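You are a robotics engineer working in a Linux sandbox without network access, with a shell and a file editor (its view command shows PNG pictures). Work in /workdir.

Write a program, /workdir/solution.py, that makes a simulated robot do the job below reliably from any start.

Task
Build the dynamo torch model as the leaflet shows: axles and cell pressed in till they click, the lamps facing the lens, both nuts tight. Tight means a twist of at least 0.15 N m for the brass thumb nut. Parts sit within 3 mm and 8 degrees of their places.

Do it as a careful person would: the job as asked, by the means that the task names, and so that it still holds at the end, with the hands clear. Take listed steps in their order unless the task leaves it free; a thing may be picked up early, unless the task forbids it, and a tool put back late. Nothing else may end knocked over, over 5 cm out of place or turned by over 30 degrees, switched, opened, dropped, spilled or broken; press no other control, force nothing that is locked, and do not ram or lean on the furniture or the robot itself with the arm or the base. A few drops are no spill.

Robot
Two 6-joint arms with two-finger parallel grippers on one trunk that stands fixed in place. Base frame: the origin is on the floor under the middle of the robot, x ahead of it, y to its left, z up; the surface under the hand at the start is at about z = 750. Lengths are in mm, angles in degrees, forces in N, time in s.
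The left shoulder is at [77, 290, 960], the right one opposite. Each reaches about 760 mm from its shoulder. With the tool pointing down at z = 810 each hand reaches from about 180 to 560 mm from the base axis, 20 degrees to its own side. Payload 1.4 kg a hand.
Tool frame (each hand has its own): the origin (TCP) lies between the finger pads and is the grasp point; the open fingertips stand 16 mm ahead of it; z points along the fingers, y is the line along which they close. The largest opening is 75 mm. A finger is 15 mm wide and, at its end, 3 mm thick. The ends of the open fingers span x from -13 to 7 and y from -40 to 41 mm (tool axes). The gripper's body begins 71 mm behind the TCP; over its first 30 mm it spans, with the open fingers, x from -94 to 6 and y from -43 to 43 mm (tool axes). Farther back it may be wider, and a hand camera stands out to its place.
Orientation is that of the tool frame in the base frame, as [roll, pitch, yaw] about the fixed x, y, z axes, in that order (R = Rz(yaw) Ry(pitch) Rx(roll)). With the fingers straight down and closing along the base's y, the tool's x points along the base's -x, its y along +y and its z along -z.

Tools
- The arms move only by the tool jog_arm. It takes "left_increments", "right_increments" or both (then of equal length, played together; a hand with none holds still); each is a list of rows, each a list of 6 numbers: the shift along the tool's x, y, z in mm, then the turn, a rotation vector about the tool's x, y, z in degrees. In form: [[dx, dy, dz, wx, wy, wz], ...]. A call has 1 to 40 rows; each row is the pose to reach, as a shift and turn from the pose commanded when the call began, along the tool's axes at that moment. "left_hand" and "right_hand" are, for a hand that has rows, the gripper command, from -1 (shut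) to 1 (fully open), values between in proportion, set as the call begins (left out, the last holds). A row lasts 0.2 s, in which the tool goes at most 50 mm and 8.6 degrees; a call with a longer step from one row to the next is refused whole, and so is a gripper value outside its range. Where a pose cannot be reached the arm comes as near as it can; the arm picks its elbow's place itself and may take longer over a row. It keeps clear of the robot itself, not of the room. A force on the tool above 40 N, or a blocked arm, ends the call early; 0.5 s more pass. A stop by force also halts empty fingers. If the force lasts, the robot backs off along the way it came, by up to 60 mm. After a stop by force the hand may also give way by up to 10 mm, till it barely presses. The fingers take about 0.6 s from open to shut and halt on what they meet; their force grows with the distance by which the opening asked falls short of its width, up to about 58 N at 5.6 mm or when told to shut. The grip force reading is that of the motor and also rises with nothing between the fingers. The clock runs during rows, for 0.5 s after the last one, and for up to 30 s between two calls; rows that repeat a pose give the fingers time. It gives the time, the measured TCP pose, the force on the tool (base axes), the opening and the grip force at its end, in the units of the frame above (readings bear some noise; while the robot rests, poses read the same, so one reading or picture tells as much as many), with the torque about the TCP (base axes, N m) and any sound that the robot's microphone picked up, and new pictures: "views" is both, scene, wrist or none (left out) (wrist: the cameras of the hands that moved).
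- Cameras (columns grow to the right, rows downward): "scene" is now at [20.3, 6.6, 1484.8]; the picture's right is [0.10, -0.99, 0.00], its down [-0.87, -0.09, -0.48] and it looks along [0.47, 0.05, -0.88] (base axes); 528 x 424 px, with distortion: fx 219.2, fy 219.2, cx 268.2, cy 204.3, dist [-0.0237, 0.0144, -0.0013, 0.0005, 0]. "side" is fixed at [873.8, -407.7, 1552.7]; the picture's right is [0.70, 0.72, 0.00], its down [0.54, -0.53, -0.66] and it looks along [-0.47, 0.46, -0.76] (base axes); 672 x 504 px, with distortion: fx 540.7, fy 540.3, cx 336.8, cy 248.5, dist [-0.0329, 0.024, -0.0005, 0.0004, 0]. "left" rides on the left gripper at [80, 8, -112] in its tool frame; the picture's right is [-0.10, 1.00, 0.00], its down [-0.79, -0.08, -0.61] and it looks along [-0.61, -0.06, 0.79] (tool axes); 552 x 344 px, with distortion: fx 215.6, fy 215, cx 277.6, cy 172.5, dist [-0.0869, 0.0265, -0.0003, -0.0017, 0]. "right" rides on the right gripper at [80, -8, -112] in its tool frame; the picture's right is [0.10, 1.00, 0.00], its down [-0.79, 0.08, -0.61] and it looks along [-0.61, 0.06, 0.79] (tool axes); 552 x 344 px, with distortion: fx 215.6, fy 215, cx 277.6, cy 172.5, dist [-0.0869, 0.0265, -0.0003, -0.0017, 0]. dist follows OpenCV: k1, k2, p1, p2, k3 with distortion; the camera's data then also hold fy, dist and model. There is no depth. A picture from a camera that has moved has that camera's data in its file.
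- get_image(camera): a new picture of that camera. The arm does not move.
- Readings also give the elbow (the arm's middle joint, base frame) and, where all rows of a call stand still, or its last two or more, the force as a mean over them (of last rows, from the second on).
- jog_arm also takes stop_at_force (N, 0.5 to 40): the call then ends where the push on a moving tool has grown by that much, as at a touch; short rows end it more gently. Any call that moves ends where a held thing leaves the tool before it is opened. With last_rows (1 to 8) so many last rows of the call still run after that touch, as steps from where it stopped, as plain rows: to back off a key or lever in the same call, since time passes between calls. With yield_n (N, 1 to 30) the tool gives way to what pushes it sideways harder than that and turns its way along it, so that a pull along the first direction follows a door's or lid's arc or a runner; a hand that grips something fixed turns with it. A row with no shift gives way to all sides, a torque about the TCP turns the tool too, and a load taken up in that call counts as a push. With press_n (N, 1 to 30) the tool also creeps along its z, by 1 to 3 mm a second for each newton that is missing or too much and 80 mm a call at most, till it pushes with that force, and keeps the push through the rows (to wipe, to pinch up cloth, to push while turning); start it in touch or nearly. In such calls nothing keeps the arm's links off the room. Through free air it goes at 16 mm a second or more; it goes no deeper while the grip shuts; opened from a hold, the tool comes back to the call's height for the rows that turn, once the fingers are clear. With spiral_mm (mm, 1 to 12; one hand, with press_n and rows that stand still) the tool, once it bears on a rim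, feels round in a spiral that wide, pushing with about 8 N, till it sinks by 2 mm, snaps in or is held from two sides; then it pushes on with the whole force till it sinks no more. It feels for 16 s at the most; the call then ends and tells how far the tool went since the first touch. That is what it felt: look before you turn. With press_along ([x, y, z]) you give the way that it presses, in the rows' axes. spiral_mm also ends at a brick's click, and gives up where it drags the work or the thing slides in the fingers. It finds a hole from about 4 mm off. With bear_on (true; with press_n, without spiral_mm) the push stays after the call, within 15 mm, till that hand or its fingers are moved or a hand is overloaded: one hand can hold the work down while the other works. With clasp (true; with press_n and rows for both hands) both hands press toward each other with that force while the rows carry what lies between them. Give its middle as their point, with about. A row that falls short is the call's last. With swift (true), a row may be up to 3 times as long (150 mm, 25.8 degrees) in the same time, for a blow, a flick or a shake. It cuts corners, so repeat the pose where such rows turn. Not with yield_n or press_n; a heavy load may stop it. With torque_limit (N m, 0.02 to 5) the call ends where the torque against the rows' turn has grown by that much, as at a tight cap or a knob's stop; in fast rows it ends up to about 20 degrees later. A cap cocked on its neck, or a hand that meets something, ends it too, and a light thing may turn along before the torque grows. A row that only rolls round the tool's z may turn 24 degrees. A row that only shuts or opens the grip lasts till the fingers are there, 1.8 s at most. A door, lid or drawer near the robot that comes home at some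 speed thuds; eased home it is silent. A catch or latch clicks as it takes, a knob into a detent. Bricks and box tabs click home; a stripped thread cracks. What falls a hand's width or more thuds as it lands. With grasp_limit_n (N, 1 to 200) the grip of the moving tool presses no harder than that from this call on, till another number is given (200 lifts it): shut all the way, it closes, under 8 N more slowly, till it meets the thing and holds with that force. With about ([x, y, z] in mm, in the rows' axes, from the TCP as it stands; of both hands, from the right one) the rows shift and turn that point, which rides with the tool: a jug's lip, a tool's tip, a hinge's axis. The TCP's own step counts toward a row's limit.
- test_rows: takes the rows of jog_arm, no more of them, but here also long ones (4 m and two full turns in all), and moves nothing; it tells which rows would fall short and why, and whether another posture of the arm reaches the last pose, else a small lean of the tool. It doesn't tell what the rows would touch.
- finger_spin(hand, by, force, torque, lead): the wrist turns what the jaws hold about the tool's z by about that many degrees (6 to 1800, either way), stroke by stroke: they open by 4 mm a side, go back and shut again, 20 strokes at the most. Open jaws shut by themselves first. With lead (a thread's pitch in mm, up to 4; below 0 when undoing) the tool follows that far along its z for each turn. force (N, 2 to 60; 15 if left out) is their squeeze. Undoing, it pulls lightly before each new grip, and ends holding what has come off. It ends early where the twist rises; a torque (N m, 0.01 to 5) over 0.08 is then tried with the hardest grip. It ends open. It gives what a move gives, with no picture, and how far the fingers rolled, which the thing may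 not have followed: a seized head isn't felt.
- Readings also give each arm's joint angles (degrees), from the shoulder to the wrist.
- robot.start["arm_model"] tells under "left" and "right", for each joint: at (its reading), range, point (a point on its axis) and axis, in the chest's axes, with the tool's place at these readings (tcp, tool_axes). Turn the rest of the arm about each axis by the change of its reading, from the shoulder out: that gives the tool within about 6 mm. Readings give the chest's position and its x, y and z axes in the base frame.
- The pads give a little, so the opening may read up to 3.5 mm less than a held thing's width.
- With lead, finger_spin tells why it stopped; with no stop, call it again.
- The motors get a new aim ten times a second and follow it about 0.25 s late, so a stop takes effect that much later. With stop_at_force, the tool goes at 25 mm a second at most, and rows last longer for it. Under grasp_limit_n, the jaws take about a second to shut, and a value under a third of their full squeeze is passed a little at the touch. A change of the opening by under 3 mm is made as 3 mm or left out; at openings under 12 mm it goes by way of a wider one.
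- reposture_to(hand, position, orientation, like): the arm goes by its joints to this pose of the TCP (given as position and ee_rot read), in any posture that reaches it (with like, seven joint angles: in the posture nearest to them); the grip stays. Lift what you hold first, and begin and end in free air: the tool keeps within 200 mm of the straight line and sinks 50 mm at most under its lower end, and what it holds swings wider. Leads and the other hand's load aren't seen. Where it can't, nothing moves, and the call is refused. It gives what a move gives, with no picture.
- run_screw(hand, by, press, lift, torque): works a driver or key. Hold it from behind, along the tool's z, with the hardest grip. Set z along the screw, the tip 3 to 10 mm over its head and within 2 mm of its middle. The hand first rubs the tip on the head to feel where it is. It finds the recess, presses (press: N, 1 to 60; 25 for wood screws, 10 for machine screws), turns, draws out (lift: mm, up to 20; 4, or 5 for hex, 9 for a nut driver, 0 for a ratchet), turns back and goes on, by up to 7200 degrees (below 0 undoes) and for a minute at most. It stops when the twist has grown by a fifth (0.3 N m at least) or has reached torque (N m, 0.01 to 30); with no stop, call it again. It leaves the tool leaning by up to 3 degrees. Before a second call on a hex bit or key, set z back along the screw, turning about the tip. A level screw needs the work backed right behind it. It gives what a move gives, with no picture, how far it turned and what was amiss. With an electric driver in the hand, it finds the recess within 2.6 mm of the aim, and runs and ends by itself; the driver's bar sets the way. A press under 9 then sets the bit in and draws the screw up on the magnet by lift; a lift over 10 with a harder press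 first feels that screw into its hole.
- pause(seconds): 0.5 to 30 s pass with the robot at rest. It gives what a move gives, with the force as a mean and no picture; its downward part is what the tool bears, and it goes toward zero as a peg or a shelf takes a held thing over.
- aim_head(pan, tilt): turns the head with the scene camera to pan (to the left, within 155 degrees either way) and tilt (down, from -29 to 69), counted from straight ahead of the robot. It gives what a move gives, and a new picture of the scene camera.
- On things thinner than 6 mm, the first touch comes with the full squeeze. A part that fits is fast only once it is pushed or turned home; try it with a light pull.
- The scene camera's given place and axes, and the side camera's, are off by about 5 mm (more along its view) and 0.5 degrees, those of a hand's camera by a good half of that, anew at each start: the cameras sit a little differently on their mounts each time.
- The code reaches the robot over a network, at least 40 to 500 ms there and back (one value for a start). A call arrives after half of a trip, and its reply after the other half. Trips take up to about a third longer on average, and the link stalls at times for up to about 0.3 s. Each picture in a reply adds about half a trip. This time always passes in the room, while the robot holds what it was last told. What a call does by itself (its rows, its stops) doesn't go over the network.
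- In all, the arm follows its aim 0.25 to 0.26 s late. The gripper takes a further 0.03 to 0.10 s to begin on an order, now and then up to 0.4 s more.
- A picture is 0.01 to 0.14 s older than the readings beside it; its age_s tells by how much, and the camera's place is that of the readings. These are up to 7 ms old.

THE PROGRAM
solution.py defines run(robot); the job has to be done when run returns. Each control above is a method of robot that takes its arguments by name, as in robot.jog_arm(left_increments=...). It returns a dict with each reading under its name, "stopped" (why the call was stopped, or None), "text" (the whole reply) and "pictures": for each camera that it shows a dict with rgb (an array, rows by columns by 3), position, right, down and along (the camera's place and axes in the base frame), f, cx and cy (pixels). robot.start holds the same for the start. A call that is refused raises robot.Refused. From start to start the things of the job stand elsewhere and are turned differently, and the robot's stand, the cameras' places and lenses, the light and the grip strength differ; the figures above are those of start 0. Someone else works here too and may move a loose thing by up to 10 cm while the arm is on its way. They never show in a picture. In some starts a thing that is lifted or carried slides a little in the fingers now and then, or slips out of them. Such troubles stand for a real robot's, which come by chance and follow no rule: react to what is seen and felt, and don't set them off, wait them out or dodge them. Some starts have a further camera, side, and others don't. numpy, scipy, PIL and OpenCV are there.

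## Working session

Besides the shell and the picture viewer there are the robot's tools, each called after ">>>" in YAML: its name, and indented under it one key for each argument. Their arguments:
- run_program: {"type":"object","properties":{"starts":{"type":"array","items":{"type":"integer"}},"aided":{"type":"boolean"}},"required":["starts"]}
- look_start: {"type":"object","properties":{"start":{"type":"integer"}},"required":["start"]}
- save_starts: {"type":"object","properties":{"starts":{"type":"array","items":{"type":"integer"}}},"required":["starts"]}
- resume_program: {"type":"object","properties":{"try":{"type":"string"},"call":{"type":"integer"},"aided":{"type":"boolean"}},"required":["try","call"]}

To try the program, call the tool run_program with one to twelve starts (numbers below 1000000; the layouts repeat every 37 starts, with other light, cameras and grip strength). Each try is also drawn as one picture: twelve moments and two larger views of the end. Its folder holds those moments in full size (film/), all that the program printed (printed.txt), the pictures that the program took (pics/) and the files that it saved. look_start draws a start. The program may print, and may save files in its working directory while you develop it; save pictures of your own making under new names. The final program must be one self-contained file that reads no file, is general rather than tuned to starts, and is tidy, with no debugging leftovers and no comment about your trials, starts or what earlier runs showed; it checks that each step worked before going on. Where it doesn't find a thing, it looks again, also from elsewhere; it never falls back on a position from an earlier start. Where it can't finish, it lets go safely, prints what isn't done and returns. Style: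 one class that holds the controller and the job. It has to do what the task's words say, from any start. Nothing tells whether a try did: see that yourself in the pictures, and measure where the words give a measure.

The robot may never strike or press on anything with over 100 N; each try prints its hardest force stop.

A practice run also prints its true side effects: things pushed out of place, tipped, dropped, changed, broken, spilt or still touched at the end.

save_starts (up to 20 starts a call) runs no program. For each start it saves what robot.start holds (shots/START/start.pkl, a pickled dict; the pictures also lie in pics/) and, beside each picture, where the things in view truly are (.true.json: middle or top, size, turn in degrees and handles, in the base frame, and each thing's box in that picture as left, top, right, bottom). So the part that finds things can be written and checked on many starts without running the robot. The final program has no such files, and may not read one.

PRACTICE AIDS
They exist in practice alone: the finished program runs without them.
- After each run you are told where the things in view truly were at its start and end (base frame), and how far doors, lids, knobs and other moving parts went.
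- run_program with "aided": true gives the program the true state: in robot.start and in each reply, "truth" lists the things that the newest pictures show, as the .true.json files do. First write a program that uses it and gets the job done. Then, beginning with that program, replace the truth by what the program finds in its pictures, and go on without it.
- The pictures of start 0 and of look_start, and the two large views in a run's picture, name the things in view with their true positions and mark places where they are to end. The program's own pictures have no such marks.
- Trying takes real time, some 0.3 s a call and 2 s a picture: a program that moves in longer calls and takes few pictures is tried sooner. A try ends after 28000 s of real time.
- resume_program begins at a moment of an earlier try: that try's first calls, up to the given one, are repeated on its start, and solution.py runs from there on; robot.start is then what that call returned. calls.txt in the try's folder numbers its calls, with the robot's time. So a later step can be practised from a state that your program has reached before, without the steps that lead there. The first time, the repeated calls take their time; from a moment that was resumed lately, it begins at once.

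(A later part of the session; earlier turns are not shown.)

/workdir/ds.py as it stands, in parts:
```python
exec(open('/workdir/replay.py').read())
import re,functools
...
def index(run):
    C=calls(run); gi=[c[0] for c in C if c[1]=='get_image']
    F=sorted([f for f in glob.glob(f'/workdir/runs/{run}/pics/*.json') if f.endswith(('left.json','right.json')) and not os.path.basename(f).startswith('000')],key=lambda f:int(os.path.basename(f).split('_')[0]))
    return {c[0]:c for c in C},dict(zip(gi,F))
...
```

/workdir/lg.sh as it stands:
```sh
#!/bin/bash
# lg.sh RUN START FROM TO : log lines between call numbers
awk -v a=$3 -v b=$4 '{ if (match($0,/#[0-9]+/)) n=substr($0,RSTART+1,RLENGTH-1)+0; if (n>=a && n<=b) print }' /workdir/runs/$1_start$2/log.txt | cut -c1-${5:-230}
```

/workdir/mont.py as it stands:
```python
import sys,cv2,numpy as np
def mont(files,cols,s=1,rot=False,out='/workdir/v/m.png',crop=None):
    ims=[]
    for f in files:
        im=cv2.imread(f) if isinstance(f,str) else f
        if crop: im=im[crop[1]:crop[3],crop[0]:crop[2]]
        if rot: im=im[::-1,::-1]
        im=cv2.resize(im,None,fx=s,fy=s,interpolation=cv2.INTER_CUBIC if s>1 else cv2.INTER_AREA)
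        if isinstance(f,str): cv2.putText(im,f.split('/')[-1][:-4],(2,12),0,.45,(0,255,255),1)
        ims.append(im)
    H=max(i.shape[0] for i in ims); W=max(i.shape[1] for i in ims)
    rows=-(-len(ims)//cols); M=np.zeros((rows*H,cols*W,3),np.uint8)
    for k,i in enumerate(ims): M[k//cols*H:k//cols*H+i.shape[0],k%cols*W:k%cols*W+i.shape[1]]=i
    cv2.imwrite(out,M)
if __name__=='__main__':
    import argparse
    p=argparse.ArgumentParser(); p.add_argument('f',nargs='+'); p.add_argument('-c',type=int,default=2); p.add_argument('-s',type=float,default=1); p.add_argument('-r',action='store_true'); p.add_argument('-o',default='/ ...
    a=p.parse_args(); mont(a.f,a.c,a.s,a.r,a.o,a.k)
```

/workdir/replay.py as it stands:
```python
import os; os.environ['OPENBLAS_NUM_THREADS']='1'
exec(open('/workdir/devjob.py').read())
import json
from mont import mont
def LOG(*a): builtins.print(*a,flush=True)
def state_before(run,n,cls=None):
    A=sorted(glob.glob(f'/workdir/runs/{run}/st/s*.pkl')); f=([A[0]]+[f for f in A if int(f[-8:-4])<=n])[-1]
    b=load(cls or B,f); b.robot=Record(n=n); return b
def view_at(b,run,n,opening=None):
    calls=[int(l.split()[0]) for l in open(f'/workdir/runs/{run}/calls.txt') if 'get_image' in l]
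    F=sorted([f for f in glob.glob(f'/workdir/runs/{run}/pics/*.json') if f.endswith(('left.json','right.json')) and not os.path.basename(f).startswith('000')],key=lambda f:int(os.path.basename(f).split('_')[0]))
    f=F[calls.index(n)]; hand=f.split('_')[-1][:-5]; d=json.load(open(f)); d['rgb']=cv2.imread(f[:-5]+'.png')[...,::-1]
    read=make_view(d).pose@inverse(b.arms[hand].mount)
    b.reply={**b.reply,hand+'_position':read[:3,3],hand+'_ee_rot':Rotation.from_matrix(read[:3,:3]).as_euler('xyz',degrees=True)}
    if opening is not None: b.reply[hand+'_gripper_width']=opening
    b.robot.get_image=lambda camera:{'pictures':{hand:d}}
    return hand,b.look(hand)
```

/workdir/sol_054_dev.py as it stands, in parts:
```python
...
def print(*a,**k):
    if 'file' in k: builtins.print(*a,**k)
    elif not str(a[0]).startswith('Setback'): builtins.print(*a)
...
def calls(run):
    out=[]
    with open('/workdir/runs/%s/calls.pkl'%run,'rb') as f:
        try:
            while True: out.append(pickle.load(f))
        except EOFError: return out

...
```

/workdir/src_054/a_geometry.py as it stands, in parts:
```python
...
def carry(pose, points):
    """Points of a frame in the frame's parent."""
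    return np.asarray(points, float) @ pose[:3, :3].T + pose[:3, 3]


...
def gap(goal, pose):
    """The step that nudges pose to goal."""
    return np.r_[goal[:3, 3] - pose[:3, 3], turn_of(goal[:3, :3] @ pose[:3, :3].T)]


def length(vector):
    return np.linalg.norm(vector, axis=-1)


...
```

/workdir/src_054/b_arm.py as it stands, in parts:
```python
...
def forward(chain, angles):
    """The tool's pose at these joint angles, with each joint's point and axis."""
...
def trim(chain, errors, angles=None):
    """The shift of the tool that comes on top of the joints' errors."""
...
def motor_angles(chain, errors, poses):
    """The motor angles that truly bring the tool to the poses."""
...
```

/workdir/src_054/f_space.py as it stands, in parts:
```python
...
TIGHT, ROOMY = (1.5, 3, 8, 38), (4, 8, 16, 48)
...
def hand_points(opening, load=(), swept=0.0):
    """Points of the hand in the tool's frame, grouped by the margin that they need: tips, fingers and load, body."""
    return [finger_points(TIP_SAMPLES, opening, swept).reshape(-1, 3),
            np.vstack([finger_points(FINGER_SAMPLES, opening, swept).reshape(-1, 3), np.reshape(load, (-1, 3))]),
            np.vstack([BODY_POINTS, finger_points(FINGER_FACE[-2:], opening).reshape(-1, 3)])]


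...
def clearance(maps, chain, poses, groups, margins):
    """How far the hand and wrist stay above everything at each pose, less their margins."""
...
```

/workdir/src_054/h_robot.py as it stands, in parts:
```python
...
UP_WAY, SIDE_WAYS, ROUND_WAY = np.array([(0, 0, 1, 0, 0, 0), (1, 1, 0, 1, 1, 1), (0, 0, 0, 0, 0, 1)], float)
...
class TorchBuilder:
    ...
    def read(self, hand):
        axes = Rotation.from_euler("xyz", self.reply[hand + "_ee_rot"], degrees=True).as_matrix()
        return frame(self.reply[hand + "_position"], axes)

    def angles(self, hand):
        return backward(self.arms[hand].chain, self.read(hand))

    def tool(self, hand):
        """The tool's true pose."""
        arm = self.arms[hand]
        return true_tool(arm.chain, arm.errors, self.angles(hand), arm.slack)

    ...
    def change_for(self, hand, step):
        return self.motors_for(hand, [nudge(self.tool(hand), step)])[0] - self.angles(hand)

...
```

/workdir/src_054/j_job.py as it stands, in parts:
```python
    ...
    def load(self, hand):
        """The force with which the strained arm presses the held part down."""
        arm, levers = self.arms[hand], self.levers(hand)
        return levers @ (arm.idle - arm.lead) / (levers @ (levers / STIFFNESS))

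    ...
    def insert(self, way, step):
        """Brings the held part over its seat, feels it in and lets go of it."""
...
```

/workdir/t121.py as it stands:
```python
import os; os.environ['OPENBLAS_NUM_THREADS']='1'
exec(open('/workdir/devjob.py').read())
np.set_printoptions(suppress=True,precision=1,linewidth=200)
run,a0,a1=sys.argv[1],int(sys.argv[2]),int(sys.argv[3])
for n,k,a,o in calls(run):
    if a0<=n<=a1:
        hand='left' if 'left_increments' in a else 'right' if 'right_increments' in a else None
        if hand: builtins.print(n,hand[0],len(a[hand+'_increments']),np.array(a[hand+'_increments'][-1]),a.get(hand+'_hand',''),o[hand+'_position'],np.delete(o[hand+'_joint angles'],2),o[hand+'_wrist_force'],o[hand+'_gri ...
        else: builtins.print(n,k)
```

```bash
cd /workdir && cat > t122.py <<'E'
exec(open('/workdir/replay.py').read())
run='054_start124'; b=state_before(run,1318); hand='right'; arm=b.arms[hand]
builtins.print('errors',arm.errors, 'trim',trim(arm.chain,arm.errors), 'limits',arm.chain.limits.T)
for n,k,a,o in calls(run):
    if 1291<=n<=1318 and k=='jog_arm':
        b.reply=o; t=b.tool(hand); q=b.angles(hand)
        builtins.print(n,q.round(1),'true',(t@arm.part.grip)[:3,3].round(1),'trim',trim(arm.chain,arm.errors,q).round(1),'inv err',(motor_angles(arm.chain,arm.errors,t)-q).round(1),'chg',b.change_for(hand,-2*UP_WAY).round(1))
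E
python t122.py | cut -c1-220
```

```text
errors [ 0.22  0.64 -0.14  2.65  1.74 -3.25 -0.    0.03 -0.04  0.37  0.52 -0.    2.3   1.64 -5.26  0.01  0.08 -0.07 -2.28 -2.2   1.28 -0.05 -0.57  0.04 -0.06 -0.06 -0.75 27.
  0.07] trim [12.12  6.47 -0.3 ] limits [[-148.    -88.     23.77  -88.      2.   -118.  ]
 [ 173.    118.    175.     88.    178.    118.  ]]
1291 [47.5 49.4 52.4 59.2 88.1  7.5] true [404.6  78.7 869.7] trim [12.1  6.5 -0.3] inv err [-0.1 -0.  -0.   0.   0.   0. ] chg [ 0.  -0.   0.5 -0.5  0.   0. ]
1293 [47.5 57.  39.7 68.2 88.2  6.8] true [406.   78.8 863. ] trim [11.9  6.3 -0.3] inv err [-0.1 -0.   0.  -0.   0.   0. ] chg [ 0.  -0.2  0.9 -0.6  0.   0. ]
1294 [47.5 62.4 30.4 73.3 88.3  6.5] true [404.8  79.5 857.7] trim [ 7.7  4.1 -0.2] inv err [-0.  -0.4  0.8 -0.4  0.   0. ] chg [ 0.  -0.9  2.2 -1.3  0.   0. ]
1295 [47.3 63.8 29.1 73.5 88.3  6.6] true [406.6  78.9 851.9] trim [ 7.1  3.8 -0.2] inv err [-0.  -0.7  1.3 -0.6  0.   0. ] chg [ 0.  -0.9  2.3 -1.3  0.   0. ]
1296 [47.3 65.2 26.6 75.1 88.5  6.5] true [405.7  77.6 851.2] trim [ 5.9  3.2 -0.1] inv err [-0.  -1.5  2.9 -1.4  0.   0.1] chg [ 0.  -1.   2.5 -1.4  0.   0. ]
1297 [47.3 65.1 26.6 75.  88.6  6.8] true [405.8  78.  851.4] trim [ 6.   3.2 -0.1] inv err [-0.  -1.4  2.8 -1.4  0.   0.1] chg [ 0.  -1.   2.5 -1.4  0.   0. ]
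1298 [47.4 65.1 26.7 75.  88.6  6.8] true [405.2  78.6 851.4] trim [ 6.   3.2 -0.1] inv err [-0.  -1.4  2.8 -1.4  0.   0.1] chg [ 0.  -1.   2.5 -1.4  0.   0. ]
1299 [47.5 66.4 24.1 76.3 88.6  6.6] true [404.5  78.6 851. ] trim [ 4.8  2.6 -0.1] inv err [ 0.  -2.9  5.6 -2.8  0.   0.1] chg [ 0.  -1.   2.4 -1.4  0.   0. ]
1300 [47.4 65.5 25.6 76.3 88.1  6.3] true [402.4  76.6 852. ] trim [ 5.5  2.9 -0.1] inv err [ 0.  -1.9  3.8 -1.9  0.   0.1] chg [ 0.  -1.   2.5 -1.5  0.   0. ]
1301 [47.3 65.5 25.9 75.6 88.1  6.3] true [404.3  77.7 851.3] trim [ 5.7  3.  -0.1] inv err [ 0.  -1.8  3.5 -1.7  0.   0.1] chg [ 0.  -1.   2.5 -1.5  0.   0. ]
1302 [47.1 64.6 27.6 74.6 88.   6.5] true [405.9  77.4 851.8] trim [ 6.4  3.4 -0.2] inv err [-0.  -1.1  2.1 -1.   0.   0. ] chg [ 0.  -1.   2.4 -1.4  0.   0. ]
1303 [47.1 65.2 26.5 75.2 88.   6.5] true [405.4  77.5 851.2] trim [ 5.9  3.1 -0.1] inv err [-0.  -1.5  3.  -1.5  0.   0.1] chg [ 0.  -1.   2.5 -1.4  0.   0. ]
1304 [47.2 65.6 25.7 75.6 88.1  6.7] true [405.1  77.3 850.8] trim [ 5.6  3.  -0.1] inv err [ 0.  -1.9  3.7 -1.8  0.   0.1] chg [ 0.  -1.   2.5 -1.4  0.   0. ]
1305 [47.2 65.8 25.5 75.8 88.1  6.6] true [404.6  77.5 850. ] trim [ 5.4  2.9 -0.1] inv err [ 0.  -2.   3.9 -1.9  0.   0.1] chg [ 0.  -1.   2.5 -1.4  0.   0. ]
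1306 [47.2 65.6 26.  75.5 88.1  6.6] true [404.4  77.7 850.1] trim [ 5.7  3.  -0.1] inv err [ 0.  -1.8  3.4 -1.7  0.   0.1] chg [ 0.  -1.   2.5 -1.4  0.   0. ]
1307 [47.  64.8 27.1 75.6 87.5  6.5] true [403.   75.5 851.4] trim [ 6.2  3.3 -0.2] inv err [-0.  -1.2  2.4 -1.2  0.   0.1] chg [ 0.  -1.   2.5 -1.4  0.   0. ]
1308 [47.1 65.  26.7 75.6 87.6  6.5] true [403.3  76.8 852. ] trim [ 6.   3.2 -0.1] inv err [-0.  -1.4  2.8 -1.4  0.   0.1] chg [ 0.  -1.   2.5 -1.4  0.   0. ]
1309 [47.2 64.3 28.3 74.7 87.7  6.3] true [403.4  76.9 850.9] trim [ 6.7  3.6 -0.2] inv err [-0.  -0.9  1.7 -0.8  0.   0. ] chg [ 0.  -1.   2.4 -1.4  0.   0. ]
1310 [47.3 64.2 28.6 74.5 88.   6.3] true [403.6  76.7 850.4] trim [ 6.8  3.7 -0.2] inv err [-0.  -0.8  1.5 -0.7  0.   0. ] chg [ 0.  -1.   2.3 -1.4  0.   0. ]
1311 [47.2 64.3 28.4 74.6 88.   6.4] true [404.   75.9 850. ] trim [ 6.8  3.6 -0.2] inv err [-0.  -0.8  1.6 -0.8  0.   0. ] chg [ 0.  -1.   2.3 -1.4  0.   0. ]
1312 [47.3 64.2 28.8 74.4 88.2  6.5] true [403.6  76.3 849.5] trim [ 7.   3.7 -0.2] inv err [-0.  -0.7  1.4 -0.7  0.   0. ] chg [ 0.  -0.9  2.3 -1.3  0.   0. ]
1313 [47.1 65.  26.7 76.1 87.5  6.3] true [401.8  75.  851.9] trim [ 6.   3.2 -0.1] inv err [-0.  -1.4  2.8 -1.4  0.   0.1] chg [ 0.  -1.   2.5 -1.4  0.   0. ]
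1314 [46.9 62.  32.7 72.9 87.4  6.2] true [403.7  73.5 851.3] trim [ 8.7  4.6 -0.2] inv err [-0.1 -0.2  0.3 -0.2  0.   0. ] chg [ 0.  -0.7  1.8 -1.1  0.   0. ]
1315 [47.  61.8 33.3 72.5 87.6  6.2] true [403.7  73.7 850.3] trim [ 8.9  4.8 -0.2] inv err [-0.1 -0.1  0.2 -0.1  0.   0. ] chg [ 0.  -0.6  1.7 -1.   0.   0. ]
1316 [47.  53.3 49.8 61.1 87.8  6.3] true [405.8  73.2 849.4] trim [12.1  6.5 -0.3] inv err [-0.1 -0.  -0.   0.   0.   0. ] chg [ 0.  -0.   0.5 -0.5  0.   0. ]
1317 [47.2 47.6 60.5 52.7 87.9  6.5] true [403.6  72.8 848.4] trim [12.1  6.5 -0.3] inv err [-0.1 -0.  -0.   0.   0.   0. ] chg [ 0.   0.1  0.4 -0.4  0.   0. ]
1318 [47.4 44.2 78.4 51.6 89.2  6.4] true [347.8   7.8 798.4] trim [12.1  6.5 -0.3] inv err [-0.1 -0.  -0.   0.   0.   0. ] chg [ 0.   0.2  0.2 -0.4  0.   0. ]
```

```bash
cd /workdir && cat > rerun.py <<'E'
"""ReplayRobot: feeds the recorded replies of a run back to the current code"""
exec(open('/workdir/replay.py').read())
class Again:
    class Refused(Exception): pass
    def __init__(s,run,n,stop=10**9):
        s.n,s.stop,s.C,s.truth=n,stop,{c[0]:c for c in calls(run)},{}
        s.gets=[int(l.split()[0]) for l in open(f'/workdir/runs/{run}/calls.txt') if 'get_image' in l]
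        s.F=sorted([f for f in glob.glob(f'/workdir/runs/{run}/pics/*.json') if f.endswith(('left.json','right.json')) and not os.path.basename(f).startswith('000')],key=lambda f:int(os.path.basename(f).split('_')[0]))
    def __getattr__(s,k):
        def call(**a):
            s.n+=1
            if s.n>s.stop: raise KeyboardInterrupt
            n,kk,aa,o=s.C[s.n]; assert kk==k,(n,k,kk); o=dict(o)
            if k=='get_image':
                f=s.F[s.gets.index(n)]; d=json.load(open(f)); d['rgb']=cv2.imread(f[:-5]+'.png')[...,::-1]; o['pictures']={a['camera']:d}
            for key in a:
                if 'incr' in key and (len(a[key])!=len(aa[key]) or np.abs(np.array(a[key])-aa[key]).max()>.3): builtins.print('   differs at',n,len(a[key]),a[key][-1],len(aa[key]),aa[key][-1])
            return o
        return call
class Q(B):
    def save(s,**x): pass
    def shot(s,*a,**k): pass
def again(run,n,stop,cls=Q):
    b=load(cls,f'/workdir/runs/{run}/st/s{n:04d}.pkl'); b.robot=Again(run,n,stop); return b
E
cat > t123.py <<'E'
exec(open('/workdir/rerun.py').read())
class R(Q):
    def steer(s,hand,step,push=0.):
        a=s.arms[hand]; builtins.print(s.robot.n+1,'step',step.round(1),push and round(push,1),'lead',a.lead.round(1),'idle',a.idle.round(1),'load %.1f'%s.load(hand)); super().steer(hand,step,push)
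b=again('054_start124',1290,1318,R); part=b.arms['right'].part
try: b.insert(part.way,b.steps[18])
except KeyboardInterrupt: pass
E
python t123.py 2>&1 | cut -c1-200
```

```text
   #1292 grip 0.72 n56 [ 0.2  0.3 -0.  -0.  -4.7 -0. ] slid 0.75 
   #1292 case 0.66 [-0.6  1.6 -1.1 -0.2  0.   0.1]
1293 step [ 1.2  0.5 -6.  -3.1  2.4  0.4] 0.0 lead [-0.1  0.4 -2.2  1.1  0.9 -0.3] idle [-0.1  0.4 -2.2  1.1  0.9 -0.3] load 0.0
1294 step [ 0.3  0.3 -6.  -1.1  0.7 -0.1] 0.0 lead [-0.   1.1 -3.5  1.9  1.   0. ] idle [-0.   1.1 -3.5  1.9  1.   0. ] load 0.0
1295 step [ 1.  -0.1 -2.  -0.4  0.2 -0.2] 0.0 lead [-0.2  1.8 -4.8  2.5  1.1  0.2] idle [-0.2  1.8 -4.8  2.5  1.1  0.2] load 0.0
1296 step [ 0.4 -0.3 -2.  -0.2  0.  -0.1] 0.0 lead [ -0.2   9.3 -20.6  10.8   1.3   0.1] idle [ -0.2   9.3 -20.6  10.8   1.3   0.1] load 0.0
1297 step [ 1.   0.7 -2.   0.1 -0.1 -0.1] 0.0 lead [ -0.2   8.7 -19.1   9.7   1.2   0.2] idle [ -0.2   9.3 -20.6  10.8   1.3   0.1] load 0.3
1298 step [0. 0. 0. 0. 0. 0.] 2.1 lead [ -0.3   8.8 -18.9   9.3   1.1   0. ] idle [ -0.2   9.3 -20.6  10.8   1.3   0.1] load 0.8
1299 step [0. 0. 0. 0. 0. 0.] 2.1 lead [ -0.4   9.6 -18.5   9.5   1.2   0. ] idle [ -0.2   9.3 -20.6  10.8   1.3   0.1] load 2.9
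    peck aim [-0.  -0.1  0. ] at [-1.8 -0.8  1.7  0.1] (4.8, 4.9, 1299)
1301 step [ 3.3  1.1 -2.   0.2 -0.5 -0.4] 0.0 lead [ -0.2   7.7 -17.2   8.9   0.5  -0. ] idle [0. 0. 0. 0. 0. 0.] load -2.2
1302 step [ 2.1  0.2 -2.   0.1 -0.3 -0.3] 0.0 lead [ -0.2   7.8 -17.1   8.6   0.7   0.2] idle [0. 0. 0. 0. 0. 0.] load -1.9
1303 step [0. 0. 0. 0. 0. 0.] 2.1 lead [ -0.1   8.4 -17.7   8.6   1.1   0.2] idle [0. 0. 0. 0. 0. 0.] load -1.3
1304 step [0. 0. 0. 0. 0. 0.] 2.1 lead [ -0.1   8.5 -16.2   8.2   1.2   0.2] idle [0. 0. 0. 0. 0. 0.] load 0.7
1305 step [0. 0. 0. 0. 0. 0.] 2.1 lead [ -0.2   8.9 -15.1   8.    1.2  -0.1] idle [0. 0. 0. 0. 0. 0.] load 2.7
1306 step [ 0.  0. -2.  0. -0. -0.] 0.0 lead [ -0.2   9.4 -14.4   8.1   1.4   0. ] idle [0. 0. 0. 0. 0. 0.] load 4.6
    peck aim [0. 0. 0.] at [-1.2 -0.7 -0.9  0. ] (6.9, 5.1, 1306)
1308 step [ 3.7  2.2 -2.   0.  -0.9 -0.1] 0.0 lead [ -0.1   7.3 -16.5   8.7   0.5  -0.2] idle [0. 0. 0. 0. 0. 0.] load -2.3
1309 step [0. 0. 0. 0. 0. 0.] 2.1 lead [ -0.2   9.4 -19.9   9.8   1.1  -0.2] idle [0. 0. 0. 0. 0. 0.] load -1.6
1310 step [ 2.8  1.8 -2.  -0.  -0.6 -0.3] 0.0 lead [ -0.2  10.8 -21.1  10.9   1.2   0. ] idle [0. 0. 0. 0. 0. 0.] load 0.1
1311 step [0. 0. 0. 0. 0. 0.] 2.1 lead [ -0.3  12.7 -24.6  11.9   1.4   0.2] idle [0. 0. 0. 0. 0. 0.] load 0.5
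1312 step [0. 0. 0. 0. 0. 0.] 2.1 lead [ -0.2  13.4 -24.1  12.    1.5   0. ] idle [0. 0. 0. 0. 0. 0.] load 2.5
    peck aim [ 0.3  0.1 -0. ] at [-2.1 -2.4 -1.   0.2] (7.1, 4.4, 1312)
1314 step [ 5.5  3.5 -2.   0.2 -1.  -0.3] 0.0 lead [ -0.1   6.1 -14.    7.5   0.6  -0.1] idle [0. 0. 0. 0. 0. 0.] load -2.0
1315 step [0. 0. 0. 0. 0. 0.] 2.1 lead [ -0.2  17.3 -35.4  17.2   1.3  -0.1] idle [0. 0. 0. 0. 0. 0.] load -2.2
1316 step [ 3.9  4.7 -2.   0.1 -0.9 -0.2] 0.0 lead [ -0.2  18.2 -35.6  17.8   1.4  -0.2] idle [0. 0. 0. 0. 0. 0.] load -0.4
1317 step [ 2.5  5.  -2.  -1.6  0.9 -0.1] 0.0 lead [ -0.2  36.8 -71.6  37.9   1.8  -0.2] idle [0. 0. 0. 0. 0. 0.] load -3.7
1318 step [ 3.7  5.7 -2.  -3.2  2.5 -0.1] 0.0 lead [ -0.1  48.7 -93.7  53.3   2.1  -0.1] idle [0. 0. 0. 0. 0. 0.] load -5.8
    peck aim [ 0.3  0.1 -0. ] at [-58.  -71.  -51.8   0.2] (-0.8, -30.2, 1318)
    ENGAGED 3
    slid [-58.  -71.  -45.3  -6.    4.4   0.2] [1.2, 0.8, -0.8] load -30.2
```

```bash
cd /workdir && ./lg.sh 054 134 1225 1620 190 | grep -v "settle\|straight\|ENGAGED\|pressed" | head -90
```

```text
   #1249 jog_arm t1889 {'torque_limit': 0.25} | stopped in row 9 (left hand): the torque grew by the amount asked; the commanded pose is now the measured one
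   #1259 twists [0.26 0.22 0.32 0.27 0.33 0.39]
   #1263 verify m1.31 [-0.1 -0.1 -0.5  0.   0.  -0. ] []
22:54 #1263 t1905 cpu250 STEP 18 nut try 0
#1263 PLAN nut left SEAT merit 4.4 w24 pitch 8 -> 7 tcp [ 1.  0. 23.] from [ 342. -168.  760.] to [472.  92. 843.] cpu 0.1
   #1266 sight m0.64 [ 0.9 -0.9  0.  -0.  -0.   0. ] []
   #1270 closed 22.9 53.6
   #1273 grip 0.64 n61 [-0.9 -0.7 -0.1 -0.  -0.  -0. ] slid 0.79 [ 0.8 -0.4 -3.1 -0.  -2.2 -0. ]
    peck aim [-0.1 -0.1  0. ] at [-2.3  1.4 -4.4 -0.1] (0.5, 0.8, 1279)
    slid [-2.1  1.6  1.9  0.1 -0.  -0.1] [-0.1, -0.3, 4.3] load 3.4
   #1285 verify m0.17 [ 0.1  0.1  4.5 -0.   0.   0. ] []
   #1291 case 0.59 [-0.3 -0.8  0.2  0.  -0.   0.1]
   #1291 verify m0.27 [ 0.3  0.4  2.9 -0.   0.1  0. ] []
found nut [0.54, 0.33, 0.07, 0.05, 0.04, 0.02] m0.54 [395. 270. 786.] t22 
   #1297 inspected nut m0.13 [397. 254. 790.] t90 flat
   #1303 inspected nut m0.07 [642. 274. 764.] t36 
#1303 SETBACK the nut has left its seat
22:56 #1306 t1973 cpu261 STEP 18 nut try 1
found nut [0.51, 0.39, 0.36, 0.36, 0.14, 0.0] m0.51 [513.  28. 795.] t42 flat
   #1325 inspected nut m0.56 [515.  28. 795.] t42 flat
#1325 STOCK missing []
#1325 PLAN nut left SEAT merit -inf w24 pitch 138 -> 180 tcp [-0.  0. -4.] from [517.  32. 790.] to [471.  92. 844.] cpu 0.1
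#1325 SETBACK no way to move the nut
22:57 #1328 t2012 cpu273 STEP 18 nut try 2
   #1334 inspected nut m0.72 [515.  27. 795.] t42 flat
#1334 PLAN nut left SEAT merit -inf w24 pitch 180 -> 180 tcp [-0.  0. -4.] from [515.  27. 788.] to [471.  92. 844.] cpu 0.1
#1334 SETBACK no way to move the nut
22:57 #1337 t2024 cpu276 STEP 18 nut try 3
   #1343 inspected nut m0.69 [514.  28. 796.] t42 flat
#1343 PLAN nut left SEAT merit -inf w24 pitch 180 -> 180 tcp [-0.  0. -4.] from [514.  28. 788.] to [471.  92. 844.] cpu 0.1
#1343 SETBACK no way to move the nut
22:57 #1346 t2037 cpu278 STEP 18 nut try 4
   #1352 inspected nut m0.44 [514.  28. 795.] t42 flat
found nut [0.61, 0.54, 0.5, 0.2, 0.08, 0.06] m0.61 [514.  24. 796.] t29 
   #1371 inspected nut m0.73 [515.  25. 795.] t42 flat
#1371 STOCK missing []
#1371 PLAN nut left RELAY1 (direct -8.5) merit 5.3 w24 pitch 23 -> 23 tcp [-5.  0. 24.] from [515.  25. 788.] to [483. 473. 760.] cpu 0.8
   #1374 sight m0.18 [ 4.4  0.6  0.  -0.  -0.  -0. ] []
#1374 SETBACK the nut is no longer where it was
22:58 #1377 t2093 cpu293 STEP 18 nut try 5
   #1383 inspected nut m0.64 [514.  23. 795.] t42 flat
#1383 PLAN nut left SEAT merit -inf w24 pitch 180 -> 180 tcp [-0.  0. -4.] from [514.  23. 787.] to [471.  92. 844.] cpu 0.1
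#1383 SETBACK no way to move the nut
22:58 #1386 t2110 cpu295 STEP 18 nut try 6
   #1392 inspected nut m0.62 [514.  25. 795.] t42 flat
#1392 PLAN nut left SEAT merit -inf w24 pitch 180 -> 180 tcp [-0.  0. -4.] from [514.  25. 788.] to [471.  92. 844.] cpu 0.1
#1392 SETBACK no way to move the nut
22:58 #1395 t2126 cpu297 STEP 18 nut try 7
   #1401 inspected nut m0.64 [515.  23. 795.] t42 flat
#1401 PLAN nut left RELAY1 (direct -7.8) merit 4.4 w24 pitch 23 -> 23 tcp [-5.  0. 24.] from [515.  23. 788.] to [414. 383. 760.] cpu 0.7
   #1404 sight m0.47 [-0.7  2.1 -0.   0.  -0.   0. ] []
   #1409 closed 23.3 54.2
   #1412 grip 0.28 n23 [-1.3 -0.2 -0.   0.  -1.7 -0. ] slid 0.36 [ 2.9  0.1 -0.2 -0.  -7.4 -0. ]
   #1429 inspected nut m0.73 [414. 382. 768.] t180 flat
#1429 PLAN nut left RELAY2 (direct -inf) merit 8.6 w24 pitch 8 -> 7 tcp [ 1.  0. -2.] from [414. 382. 776.] to [443. 503. 775.] cpu 1.8
   #1432 sight m0.95 [ 0.4 -0.   0.   0.  -0.   0. ] []
   #1441 closed 23.3 54.3
   #1444 grip 0.52 n60 [ 1.5 -0.4  0.1  0.  -0.1 -0. ] slid 0.54 
   #1461 inspected nut m1.00 [443. 503. 768.] t180 flat
#1461 PLAN nut left RELAY1 (direct -inf) merit 1.7 w24 pitch 53 -> 38 tcp [10.  0.  1.] from [443. 503. 776.] to [326. 250. 772.] cpu 2.4
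   #1464 sight m0.76 [-0.8 -0.6  0.  -0.  -0.  -0. ] []
   #1470 closed 23.7 54.4
   #1473 grip 0.65 n58 [-0.3  0.2 -0.   0.  -0.  -0. ] slid 0.65 
   #1491 inspected nut m0.69 [327. 241. 772.] t90 flat
#1491 PLAN nut left RELAY1 (direct 0.2) merit 5.1 w24 pitch 37 -> 53 tcp [-8.  0. 19.] from [328. 249. 772.] to [ 348. -188.  760.] cpu 0.8
   #1494 sight m0.89 [-1.2  0.5 -0.   0.  -0.  -0. ] []
   #1497 closed 23.3 54.1
   #1500 grip 0.70 n40 [-0.5  0.1 -0.   0.  -0.1 -0. ] slid 0.79 [-0.3  0.3  1.1 -0.   4.2  0.1]
#1511 SETBACK the nut did not get to its seat
23:01 #1514 t2282 cpu310 STEP 18 nut try 8
#1515 SETBACK the left arm fell short
23:01 #1515 t2289 cpu311 STEP 18 nut try 9
   #1521 inspected nut m0.86 [ 347. -187.  768.] t0 flat
#1521 PLAN nut left SEAT merit 6.7 w24 pitch 30 -> 30 tcp [-6.  0. 24.] from [ 347. -187.  760.] to [471.  92. 844.] cpu 0.1
   #1525 sight m0.52 [ 3.1  7.4 -0.  -0.   0.  -0. ] []
   #1531 closed 23.7 54.1
   #1534 grip 0.80 n58 [-2.8 -0.3 -0.1 -0.   0.2  0. ] slid 0.88 [-0.6 -0.2 -3.4 -0.   2.1  0. ]
    peck aim [ 0.  -0.1  0. ] at [-0.  -0.3 -3.6 -0. ] (-0.1, 0.5, 1542)
    slid [ 0.2 -0.1 -0.7  0.1  0.2  0.1] [-2.3, 0.4, 3.3] load 4.9
   #1550 verify m1.12 [ 0.1  0.1  0.7 -0.2  0.1  0. ] []
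   #1601 jog_arm t2500 {'torque_limit': 0.25} | stopped in row 21 (left hand): the torque grew by the amount asked; the commanded pose is now the measured one
   #1614 twists [0.13 0.13 0.14 0.15 0.29 0.26 0.31 0.52 0.43]
   #1618 verify m1.18 [ 0.1 -0.  -0.6  0.   0.  -0. ] []
END #1620 t2528 cpu314 rss414
```

```bash
cd /workdir && awk '/STEP 16/{f=1} /STEP 17/{f=0} f' runs/054_start134/log.txt | cut -c1-150 | head -60; grep -n "LEAFLET" -A24 src/g_parts.py | head -60
```

```text
22:22 #959 t1389 cpu154 STEP 16 cover try 0
#959 PLAN cover left SEAT merit 4.9 w54 pitch 16 -> 16 tcp [-3.  1. -9.] from [595. 155. 779.] to [471. 187. 840.] cpu 1.1
   #963 sight m1.06 [ 1.4 -3.1  0.  -0.  -0.   0.3] [([592.0, 145.0, 776.0], 0)]
   #968 closed 53.6 53.7
   #971 grip 0.82 n123 [ 2.  -0.5 -0.3  0.1  0.3 -0.2] slid 0.83 
    peck aim [-0.1  0.  -0.1] at [-0.2  0.3 -0.7  0. ] (3.0, 4.2, 979)
    peck aim [ 0.4 -0.5 -0. ] at [1.4 0.2 0.4 0. ] (5.1, 5.2, 986)
    peck aim [-0.1 -0.6 -0.1] at [ 1.6 -0.1  0.1  0.4] (5.0, 4.9, 993)
    peck aim [-0.1 -0.6 -0.1] at [-0.9 -0.8 -0.3 -0.1] (3.8, 4.9, 1000)
   #1003 grip 0.75 n109 [-1.6  0.1  0.2 -0.1 -0.6 -0. ] slid 0.77 
    peck aim [ 0.4 -0.5 -0. ] at [ 0.2 -0.1 -0.5 -0.1] (5.7, 4.8, 1012)
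    peck aim [ 0.5 -1.   0. ] at [ 0.6 -0.9 -0.2  0.1] (5.3, 5.1, 1020)
    peck aim [-0.3  0.8 -0.1] at [ 0.1  1.8  0.1 -0.1] (6.3, 5.0, 1027)
    peck aim [-1.1  0.5 -0. ] at [-2.5  1.3  0.2  0.1] (4.1, 4.9, 1033)
#1034 SETBACK the cover did not go in
22:27 #1036 t1477 cpu158 STEP 16 cover try 1
#1036 PLAN cover left SEAT merit 5.3 w54 pitch 16 -> 16 tcp [-3.  1. -9.] from [596. 152. 779.] to [472. 187. 839.] cpu 5.5
   #1038 grip 0.68 n101 [-0.4 -0.   0.1 -0.   0.  -0.2] slid 0.69 
    peck aim [-0.1  0.  -0.1] at [ 0.4  0.1 -0.1 -0.1] (4.2, 4.4, 1045)
    peck aim [-0.7 -0.1 -0. ] at [ 0.9  2.9 -0.6  0.2] (8.4, 4.7, 1052)
    peck aim [-0.7 -0.1 -0. ] at [-0.9 -0.7  0.3  0.1] (3.5, 4.7, 1058)
    peck aim [-0.6  0.5  0.1] at [-1.3  0.5  0.3  0.5] (4.8, 4.3, 1064)
   #1067 grip 0.64 n96 [-0.8 -0.1  0.1 -0.  -0.2 -0.2] slid 0.66 
    peck aim [-0.2  0.4 -0. ] at [-1.   0.  -0.3  0.1] (6.0, 4.7, 1076)
    peck aim [ 0.2 -1.1 -0.1] at [-0.4 -0.8  0.2 -0.1] (5.7, 4.5, 1082)
    peck aim [ 0.2  0.9 -0.1] at [ 0.2  1.8 -0.2 -0.1] (5.4, 4.9, 1088)
    peck aim [ 0.9 -0.8 -0.1] at [ 0.8 -1.2 -5.2 -0.6] (2.4, 4.1, 1097)
    ENGAGED 3
    slid [ 0.9 -1.6  8.3  0.4 -0.5 -0.6] [-1.0, 0.3, 6.5] load 5.3
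    slid [ 2.7 -0.2  7.3 -0.  -0.9 -1.4] [-1.2, -0.7, 8.7] load 6.2
    slid [ 2.1 -0.1  7.2 -0.4 -0.8 -1. ] [-3.3, -1.4, 9.5] load 6.4
    slid [ 2.  -0.1  7.1 -0.7 -0.2 -0.8] [-1.4, 0.1, 8.0] load 6.4
    slid [ 2.8 -0.   7.6 -0.9 -0.3 -1.4] [0.0, 0.0, 7.3] load 5.9
    slid [ 2.7 -0.1  7.5 -1.1 -0.3 -1.3] [0.0, -0.3, 7.2] load 5.6
#1129 SETBACK the cover did not go in
22:38 #1131 t1614 cpu166 STEP 16 cover try 2
#1131 PLAN cover left SEAT merit 4.8 w54 pitch 16 -> 16 tcp [-3.  1. -9.] from [596. 152. 779.] to [472. 187. 839.] cpu 79.1
   #1133 grip 0.61 n90 [-1.1  0.4  0.1 -0.1 -0.6  0.4] slid 0.76 [-0.5  0.   1.3  0.1 -5.5 -0.4]
    peck aim [-0.1  0.1 -0.1] at [ -2.8   1.3 -11.8  -0.4] (1.1, 2.0, 1146)
    ENGAGED 0
    slid [-1.6  1.5 -2.1  1.9  0.4 -0.6] [0.4, -1.4, 7.3] load 3.6
   #1149 pressed [-1.6  1.5 -2.1  1.9  0.4 -0.6] (1.1, 2.0, 1146)
    hung 0.82 seated 0.81
   #1155 verify m0.82 [-0.5  0.8  1.3  0.5 -0.4  0.4] [([468.0, 179.0, 836.0], 0)]
```

```bash
cd /workdir && cat > t124.py <<'E'
exec(open('/workdir/replay.py').read())
for run,n,hand in (('054_start115',925,'right'),('054_start118',914,'left'),('054_start140',1479,'left'),('047_start56',674,'right')):
    b=state_before(run,n); o={c[0]:c for c in calls(run)}[n][3]; b.reply=o; arm=b.arms[hand]
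    tool,pts,ax=forward(arm.chain,b.angles(hand)); print(run,'width',o[hand+'_gripper_width'],'true-read',gap(b.tool(hand),b.read(hand)).round(1)); print(pts[2:].round(), 'tcp',tool[:3,3].round())
    for name,p in (('cam',(80,0,-112)),('body-94',(-94,0,-71)),('j6',(-44,0,-120)),('motor',(-136,0,-160))): print('  ',name,carry(tool,np.array(p,float)).round())
    for k,g in enumerate(hand_points(o[hand+'_gripper_width'])):
        P=carry(tool,g); d=length(np.c_[np.maximum(P[:,0]-166,0),np.maximum(np.maximum(P[:,2]-866,805-P[:,2]),0)]); print('  group',k,'dist to stand %.0f'%d.min(),P[d.argmin()].round(),g[d.argmin()].round())
    print('  clearance true',clearance(b.maps,arm.chain,b.tool(hand)[None],hand_points(30),TIGHT))
E
python t124.py; ls runs/054_start115/film | head -20
```

```text
054_start115 width 23.2 true-read [ 22.2 -27.6   0.9  -3.5   0.3  -1.8]
[[ 124.  -61. 1094.]
 [ 180.  146.  961.]
 [ 187.  172.  881.]
 [ 177.  134.  888.]] tcp [307.  68. 797.]
   cam [287.  70. 933.]
   body-94 [205. 125. 784.]
   j6 [206. 120. 854.]
   motor [124. 168. 820.]
  group 0 dist to stand 115 [278.  60. 781.] [-26.  22.  -4.]
  group 1 dist to stand 51 [205.  81. 772.] [-85.  40. -49.]
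  group 2 dist to stand 1 [166.  97. 804.] [ -94.   43. -101.]
  clearance true [-21.19]
054_start118 width 34.1 true-read [ 20.7  12.8 -10.6   4.5   1.1   3.8]
[[ 159.   78. 1101.]
 [ 257. -144. 1030.]
 [ 279. -193.  966.]
 [ 263. -158.  957.]] tcp [ 188. -239.  826.]
   cam [ 162. -248.  961.]
   body-94 [ 272. -161.  850.]
   j6 [ 251. -174.  916.]
   motor [ 326. -107.  913.]
  group 0 dist to stand 0 [ 165. -234.  813.] [ 7. 20. 16.]
  group 1 dist to stand 4 [ 170. -222.  836.] [  7.  24. -10.]
  group 2 dist to stand 23 [ 172. -186.  889.] [  7.  45. -70.]
  clearance true [36.87]
054_start140 width 34.2 true-read [ 9.4  9.8 -6.8  2.5 -0.9  0.1]
[[ 152.   51. 1056.]
 [ 238. -182. 1015.]
 [ 252. -219.  941.]
 [ 238. -182.  941.]] tcp [ 171. -193.  783.]
   cam [ 108. -191.  906.]
   body-94 [ 274. -184.  840.]
   j6 [ 232. -184.  895.]
   motor [ 328. -178.  921.]
  group 0 dist to stand 16 [ 166. -214.  789.] [  7. -22.  -4.]
  group 1 dist to stand 1 [ 167. -161.  812.] [  7.  31. -30.]
  group 2 dist to stand 6 [ 172. -145.  852.] [  7.  45. -70.]
  clearance true [6.74]
047_start56 width 60.8 true-read [ 0.3 10.7  1.6  1.5  1.9 -1.3]
[[ 143. -422. 1191.]
 [ 213. -524.  972.]
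 [ 218. -530.  888.]
 [ 197. -500.  903.]] tcp [ 243. -374.  796.]
   cam [ 237. -375.  934.]
   body-94 [ 206. -486.  797.]
   j6 [ 207. -474.  866.]
   motor [ 177. -568.  843.]
  group 0 dist to stand 38 [ 197. -383.  783.] [-26. -41.  -4.]
  group 1 dist to stand 0 [ 166. -417.  807.] [-44. -58. -49.]
  group 2 dist to stand 0 [ 158. -489.  820.] [ -94.  -43. -101.]
  clearance true [7.65]
00_0s.png
01_106s.png
02_318s.png
03_839s.png
04_1270s.png
05_1921s.png
06_2753s.png
07_3382s.png
08_4154s.png
09_5371s.png
10_6596s.png
11_7903s.png
```

```bash
cd /workdir && python t121.py 054_start134 1509 1517 | cut -c1-170; echo; python t121.py 054_start121 1257 1265 | cut -c1-170; echo; ./lg.sh 054 121 1245 1275 200; ./lg.sh 054 121 980 1010 200
```

```text
1509 l 3 [-23.9  -7.9  -6.5   0.4  -2.6  -1.9]  [333.2, -200.9, 790.0] [ 72.2  71.9  42.8  49.3 142.5  68.5] [0.1, 1.7, -0.2] 23.3 
1510 l 1 [0. 0. 0. 0. 0. 0.] -0.1466666666666666 [333.5, -201.4, 787.9] [ 72.2  71.8  43.5  48.3 142.5  68.4] [0.4, -0.7, -0.9] 32.2 
1511 l 6 [-36.5   1.1 -25.9  -0.    0.    0. ]  [334.1, -200.5, 827.7] [ 72.1  69.3  39.3  55.2 142.4  68.2] [1.3, 0.2, -0.4] 32.2 
1512 l 3 [ 3.6 -1.5  5.1 -0.7 -0.1  0.3]  [335.7, -204.6, 830.9] [ 72.1  70.4  36.5  56.3 142.4  68.2] [-1.3, 2.3, -0.4] 32.2 
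1513 l 1 [0. 0. 0. 0. 0. 0.] -0.03466666666666662 [336.1, -204.6, 830.3] [ 72.   71.8  33.9  58.2 142.5  68.7] [-0.1, 1.0, 0.2] 36.3 
1514 l 4 [-24.6   0.1 -17.1  -0.    0.    0. ]  [336.4, -203.7, 859.9] [ 72.   72.7  25.3  66.1 142.5  68.7] [-0.4, 0.7, -0.5] 36.3 
1515 l 30 [-91.4 689.  -65.8 -16.7  54.3 -30.7]  [274.8, 481.2, 983.8] [-38.7  12.2  90.4  78.2  92.6   0.4] [0.1, 0.3, 0.3] 36.3 
1516 r 14 [165.2 279.7 131.   -6.5 -26.  -15.6]  [353.7, -193.8, 865.6] [ 23.8   5.1 126.4  30.9 108.3  47.6] [-0.1, -0.5, -0.5] 23.7 
1517 get_image

1257 r 1 [ 0.9  0.2  2.9 -0.1  0.1 -0. ]  [457.4, -255.2, 777.7] [ 7.9 58.1 66.8 63.8 91.4 -8.2] [1.3, 0.3, 2.9] 34.0 
1258 r 1 [ 1.1  0.3  2.9 -0.1  0.4  0. ]  [457.2, -255.0, 777.6] [ 7.9 58.  67.1 63.6 91.4 -8.2] [0.6, -0.3, 3.5] 34.0 
1259 r 1 [ 0.9  0.1  2.8 -0.1  0.5 -0. ]  [457.4, -254.8, 777.4] [ 8.  58.  67.  63.6 91.4 -8.2] [0.7, -0.2, 5.8] 34.0 
1260 r 1 [ 1.1  0.1  2.7 -0.1  0.5 -0. ]  [457.0, -254.9, 777.3] [ 8.  58.5 66.3 64.3 91.4 -8.3] [-1.2, -1.0, 6.3] 34.0 
1261 r 1 [0. 0. 0. 0. 0. 0.] -1.0 [456.6, -254.8, 776.4] [ 8.  58.7 66.1 64.5 91.3 -8.3] [0.7, 0.1, 5.3] 23.5 
1262 r 4 [  4.    0.1 -24.5  -0.    0.   -0. ]  [450.0, -255.0, 783.9] [ 8.  58.7 65.2 67.5 91.3 -8.2] [-0.6, 0.5, -1.1] 23.5 
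1263 r 2 [-0.9 -2.7  9.2  0.4  1.   0.4]  [451.7, -257.1, 779.3] [ 7.9 59.7 64.3 67.5 91.7 -8.2] [-0.6, -0.2, -0.1] 23.5 
1264 r 5 [  6.3   0.1 -29.2  -0.    0.   -0. ]  [449.7, -256.9, 804.2] [ 7.9 57.6 62.7 71.9 91.7 -8.1] [0.7, 0.6, -1.7] 23.5 
1265 r 18 [113.3 377.8  21.   -9.4  -3.2  58. ]  [235.8, 71.7, 811.4] [55.6 37.2 96.5 45.9 82.4 98.3] [0.5, 0.0, -0.5] 23.5 

   #1248 verify m1.31 [-0.1 -0.  -0.5 -0.  -0.  -0. ] []
22:45 #1248 t2136 cpu170 STEP 18 nut try 0
#1248 PLAN nut right SEAT merit 5.3 w24 pitch 8 -> 8 tcp [ 1.  0. 23.] from [ 459. -248.  750.] to [371.  90. 844.] cpu 0.1
   #1252 sight m1.05 [-0.4 -0.5 -0.  -0.   0.   0. ] []
   #1261 closed 23.5 56.7
#1262 SETBACK the right arm fell short
22:46 #1264 t2159 cpu170 STEP 18 nut try 1
#1264 PLAN nut right RELAY1 (direct 2.1) merit 5.7 w24 pitch 7 -> 8 tcp [ 1.  0. 23.] from [ 459. -249.  750.] to [234.  85. 760.] cpu 0.7
   #1266 grip 0.65 n57 [-0.4  0.1  0.   0.   0.1  0. ] slid 0.70 
   #981 pressed [ 0.2  0.4  0.3 -0.3  0.1  0. ] (0.2, -1.5, 975)
   #987 verify m1.21 [ 0.2  0.1  0.2 -0.8  0.1 -0.1] [([367.0, 34.0, 804.0], 0)]
22:24 #987 t1609 cpu155 STEP 13 lens try 0
#987 PLAN lens right SEAT merit 6.2 w5 pitch 8 -> 7 tcp [-0. -5. -5.] from [ 338. -182.  800.] to [370.  18. 826.] cpu 0.9
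   #991 sight m0.49 [ 0.5  2.3 -0.   0.  -0.   0.1] [([337.0, -195.0, 780.0], 0)]
#993 SETBACK the right hand has landed on something
22:24 #996 t1628 cpu156 STEP 13 lens try 1
   #1002 inspected lens m0.97 [ 340. -189.  780.] t0 flat
#1002 PLAN lens right SEAT merit 6.8 w5 pitch 7 -> 7 tcp [ 0.  8. 45.] from [ 340. -189.  760.] to [370.  18. 786.] cpu 0.5
   #1005 sight m1.13 [ 0.8 -1.   0.   0.   0.   0. ] [([337.0, -195.0, 780.0], 0)]
```

```bash
cd /workdir && ./lg.sh 054 140 160 400 170 | grep -v "settle\|straight\|ENGAGED\|pressed\|sight\|closed" | head -48; echo; ./lg.sh 054 147 1075 1130 170 | grep -v "settle\|straight\|ENGAGED\|pressed\|sight\|closed" | head -20
```

```text
   #167 jog_arm t409 {} | stopped in row 34 (left hand): the held thing left the tool; the commanded pose is now the measured one
#167 SETBACK the axle slipped out of the fingers
21:57 #170 t413 cpu82 STEP 0 axle try 1
holder axle 0.00
#183 STOCK missing []
#183 PLAN axle right SEAT merit 4.0 w8 pitch 37 -> 37 tcp [-4.  0.  7.] from [ 490. -175.  814.] to [373. 219. 832.] cpu 1.6
   #196 grip 0.82 n12 [ 0.1  0.3  0.   0.  -0.   0. ] slid 0.83 
    peck aim [-0.1 -0.1  0. ] at [-0.9 -0.3 -3.3 -0.1] (2.9, 2.0, 202)
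   #206 jog_arm t478 {} | heard: snap
    clicked [-3.4 -1.  -7.9 -0.3  1.3  0.3] [0.1, 1.4, 14.0] load 14.4
   #213 verify m0.90 [ 0.8  0.2 -1.5  0.4 -1.9 -0. ] [([363.0, 254.0, 790.0], 90)]
21:58 #213 t487 cpu88 STEP 1 axle try 0
#213 PLAN axle right SEAT merit 5.0 w8 pitch 30 -> 30 tcp [-3.  0. 14.] from [ 490. -120.  814.] to [387. 168. 832.] cpu 1.3
   #225 grip 0.70 n11 [ 0.7 -0.1  0.  -0.   0.  -0. ] slid 0.78 
   #225 case 0.88 [ 1.7 -0.9  0.3 -0.1 -0.5 -0.1]
    peck aim [-0.1 -0.1  0. ] at [-0.3  0.4 -3.5  0.4] (2.6, 2.2, 235)
   #238 jog_arm t529 {} | heard: snap
    clicked [ 0.2 -2.9 -5.4 -0.8 -0.5 -0. ] [-0.1, 0.6, 10.9] load 11.2
   #247 verify m1.20 [ 0.8 -0.1  0.4 -0.2 -1.9 -0. ] [([386.0, 163.0, 805.0], 1)]
21:59 #247 t540 cpu91 STEP 2 axle try 0
#247 PLAN axle left SEAT merit -inf w8 pitch 90 -> 0 tcp [ -0.   0. -10.] from [349. 235. 789.] to [333. 134. 833.] cpu 0.6
#247 SETBACK no way to move the axle
21:59 #250 t545 cpu92 STEP 2 axle try 1
   #257 inspected axle m0.95 [364. 257. 790.] t90 flat
#257 PLAN axle left RELAY2 (direct -inf) merit 3.1 w8 pitch 7 -> 8 tcp [-15.   0.  47.] from [379. 280. 790.] to [202. 507. 763.] cpu 22.4
   #267 grip 0.68 n51 [ 0.6 -0.2  0.   0.   0.  -0.1] slid 0.73 
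   #285 inspected axle m0.84 [221. 486. 763.] t90 flat
#285 PLAN axle left RELAY2 (direct -inf) merit 3.8 w8 pitch 7 -> 8 tcp [15.  0. 47.] from [239. 466. 763.] to [337. 502. 763.] cpu 20.6
   #296 grip 0.82 n21 [-1.1  0.  -0.  -0.  -0.1  0. ] slid 0.82 
   #315 inspected axle m1.05 [351. 476. 763.] t90 flat
#315 PLAN axle left RELAY2 (direct -inf) merit 3.9 w8 pitch 7 -> 8 tcp [-15.   0.  51.] from [365. 453. 763.] to [255. 487. 763.] cpu 20.0
   #327 grip 0.75 n58 [-0.2 -0.3 -0.   0.  -0.1  0. ] slid 0.82 
   #346 inspected axle m0.93 [231. 496. 763.] t90 flat
#346 PLAN axle left RELAY1 (direct -0.2) merit 1.9 w8 pitch 30 -> 60 tcp [-15.   0.  50.] from [256. 486. 763.] to [ 285. -172.  760.] cpu 13.0
   #356 grip 0.81 n21 [ 0.6 -0.3  0.   0.1  0.  -0.2] slid 0.82 
#369 SETBACK the axle did not get to its seat
22:04 #372 t815 cpu173 STEP 2 axle try 2
   #379 inspected axle m0.85 [ 285. -172.  787.] t0 flat
#379 PLAN axle right SEAT merit 7.4 w8 pitch 8 -> 8 tcp [ 2.  0. 40.] from [ 285. -172.  760.] to [333. 134. 779.] cpu 0.6
   #392 grip 0.64 n10 [-0.5 -0.1 -0.  -0.   0.1 -0. ] slid 0.76 [-0.6  0.2 -0.6  0.1  1.3  0. ]
    peck aim [ 0.  -0.1  0. ] at [ 0.2  0.3 -3.1 -0.1] (4.2, 2.7, 401)

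   #1080 twists [0.15 0.2  0.26 0.41 0.32 0.4  0.4 ]
   #1084 verify m1.32 [ 0.2  0.  -0.6 -0.   0.  -0. ] []
22:34 #1084 t1614 cpu148 STEP 18 nut try 0
#1084 PLAN nut left SEAT merit -inf w24 pitch 0 -> 180 tcp [-0.  0. -4.] from [ 213. -130.  765.] to [377.  70. 845.] cpu 7.6
#1084 SETBACK no way to move the nut
22:34 #1084 t1614 cpu155 STEP 18 nut try 1
   #1091 inspected nut m0.94 [ 213. -130.  758.] t180 flat
#1091 PLAN nut left SEAT merit -inf w24 pitch 0 -> 180 tcp [-0.  0. -4.] from [ 213. -130.  766.] to [377.  70. 845.] cpu 8.2
#1091 SETBACK no way to move the nut
22:34 #1094 t1645 cpu164 STEP 18 nut try 2
   #1100 inspected nut m0.90 [ 213. -131.  758.] t180 flat
#1100 PLAN nut right RELAY3 (direct -inf) merit 5.1 w24 pitch 8 -> 7 tcp [-2.  0. -4.] from [ 213. -131.  766.] to [ 265. -183.  775.] cpu 4.9
   #1114 grip 0.37 n42 [-0.5  0.3 -0.  -0.  -0.  -0. ] slid 0.44 
```

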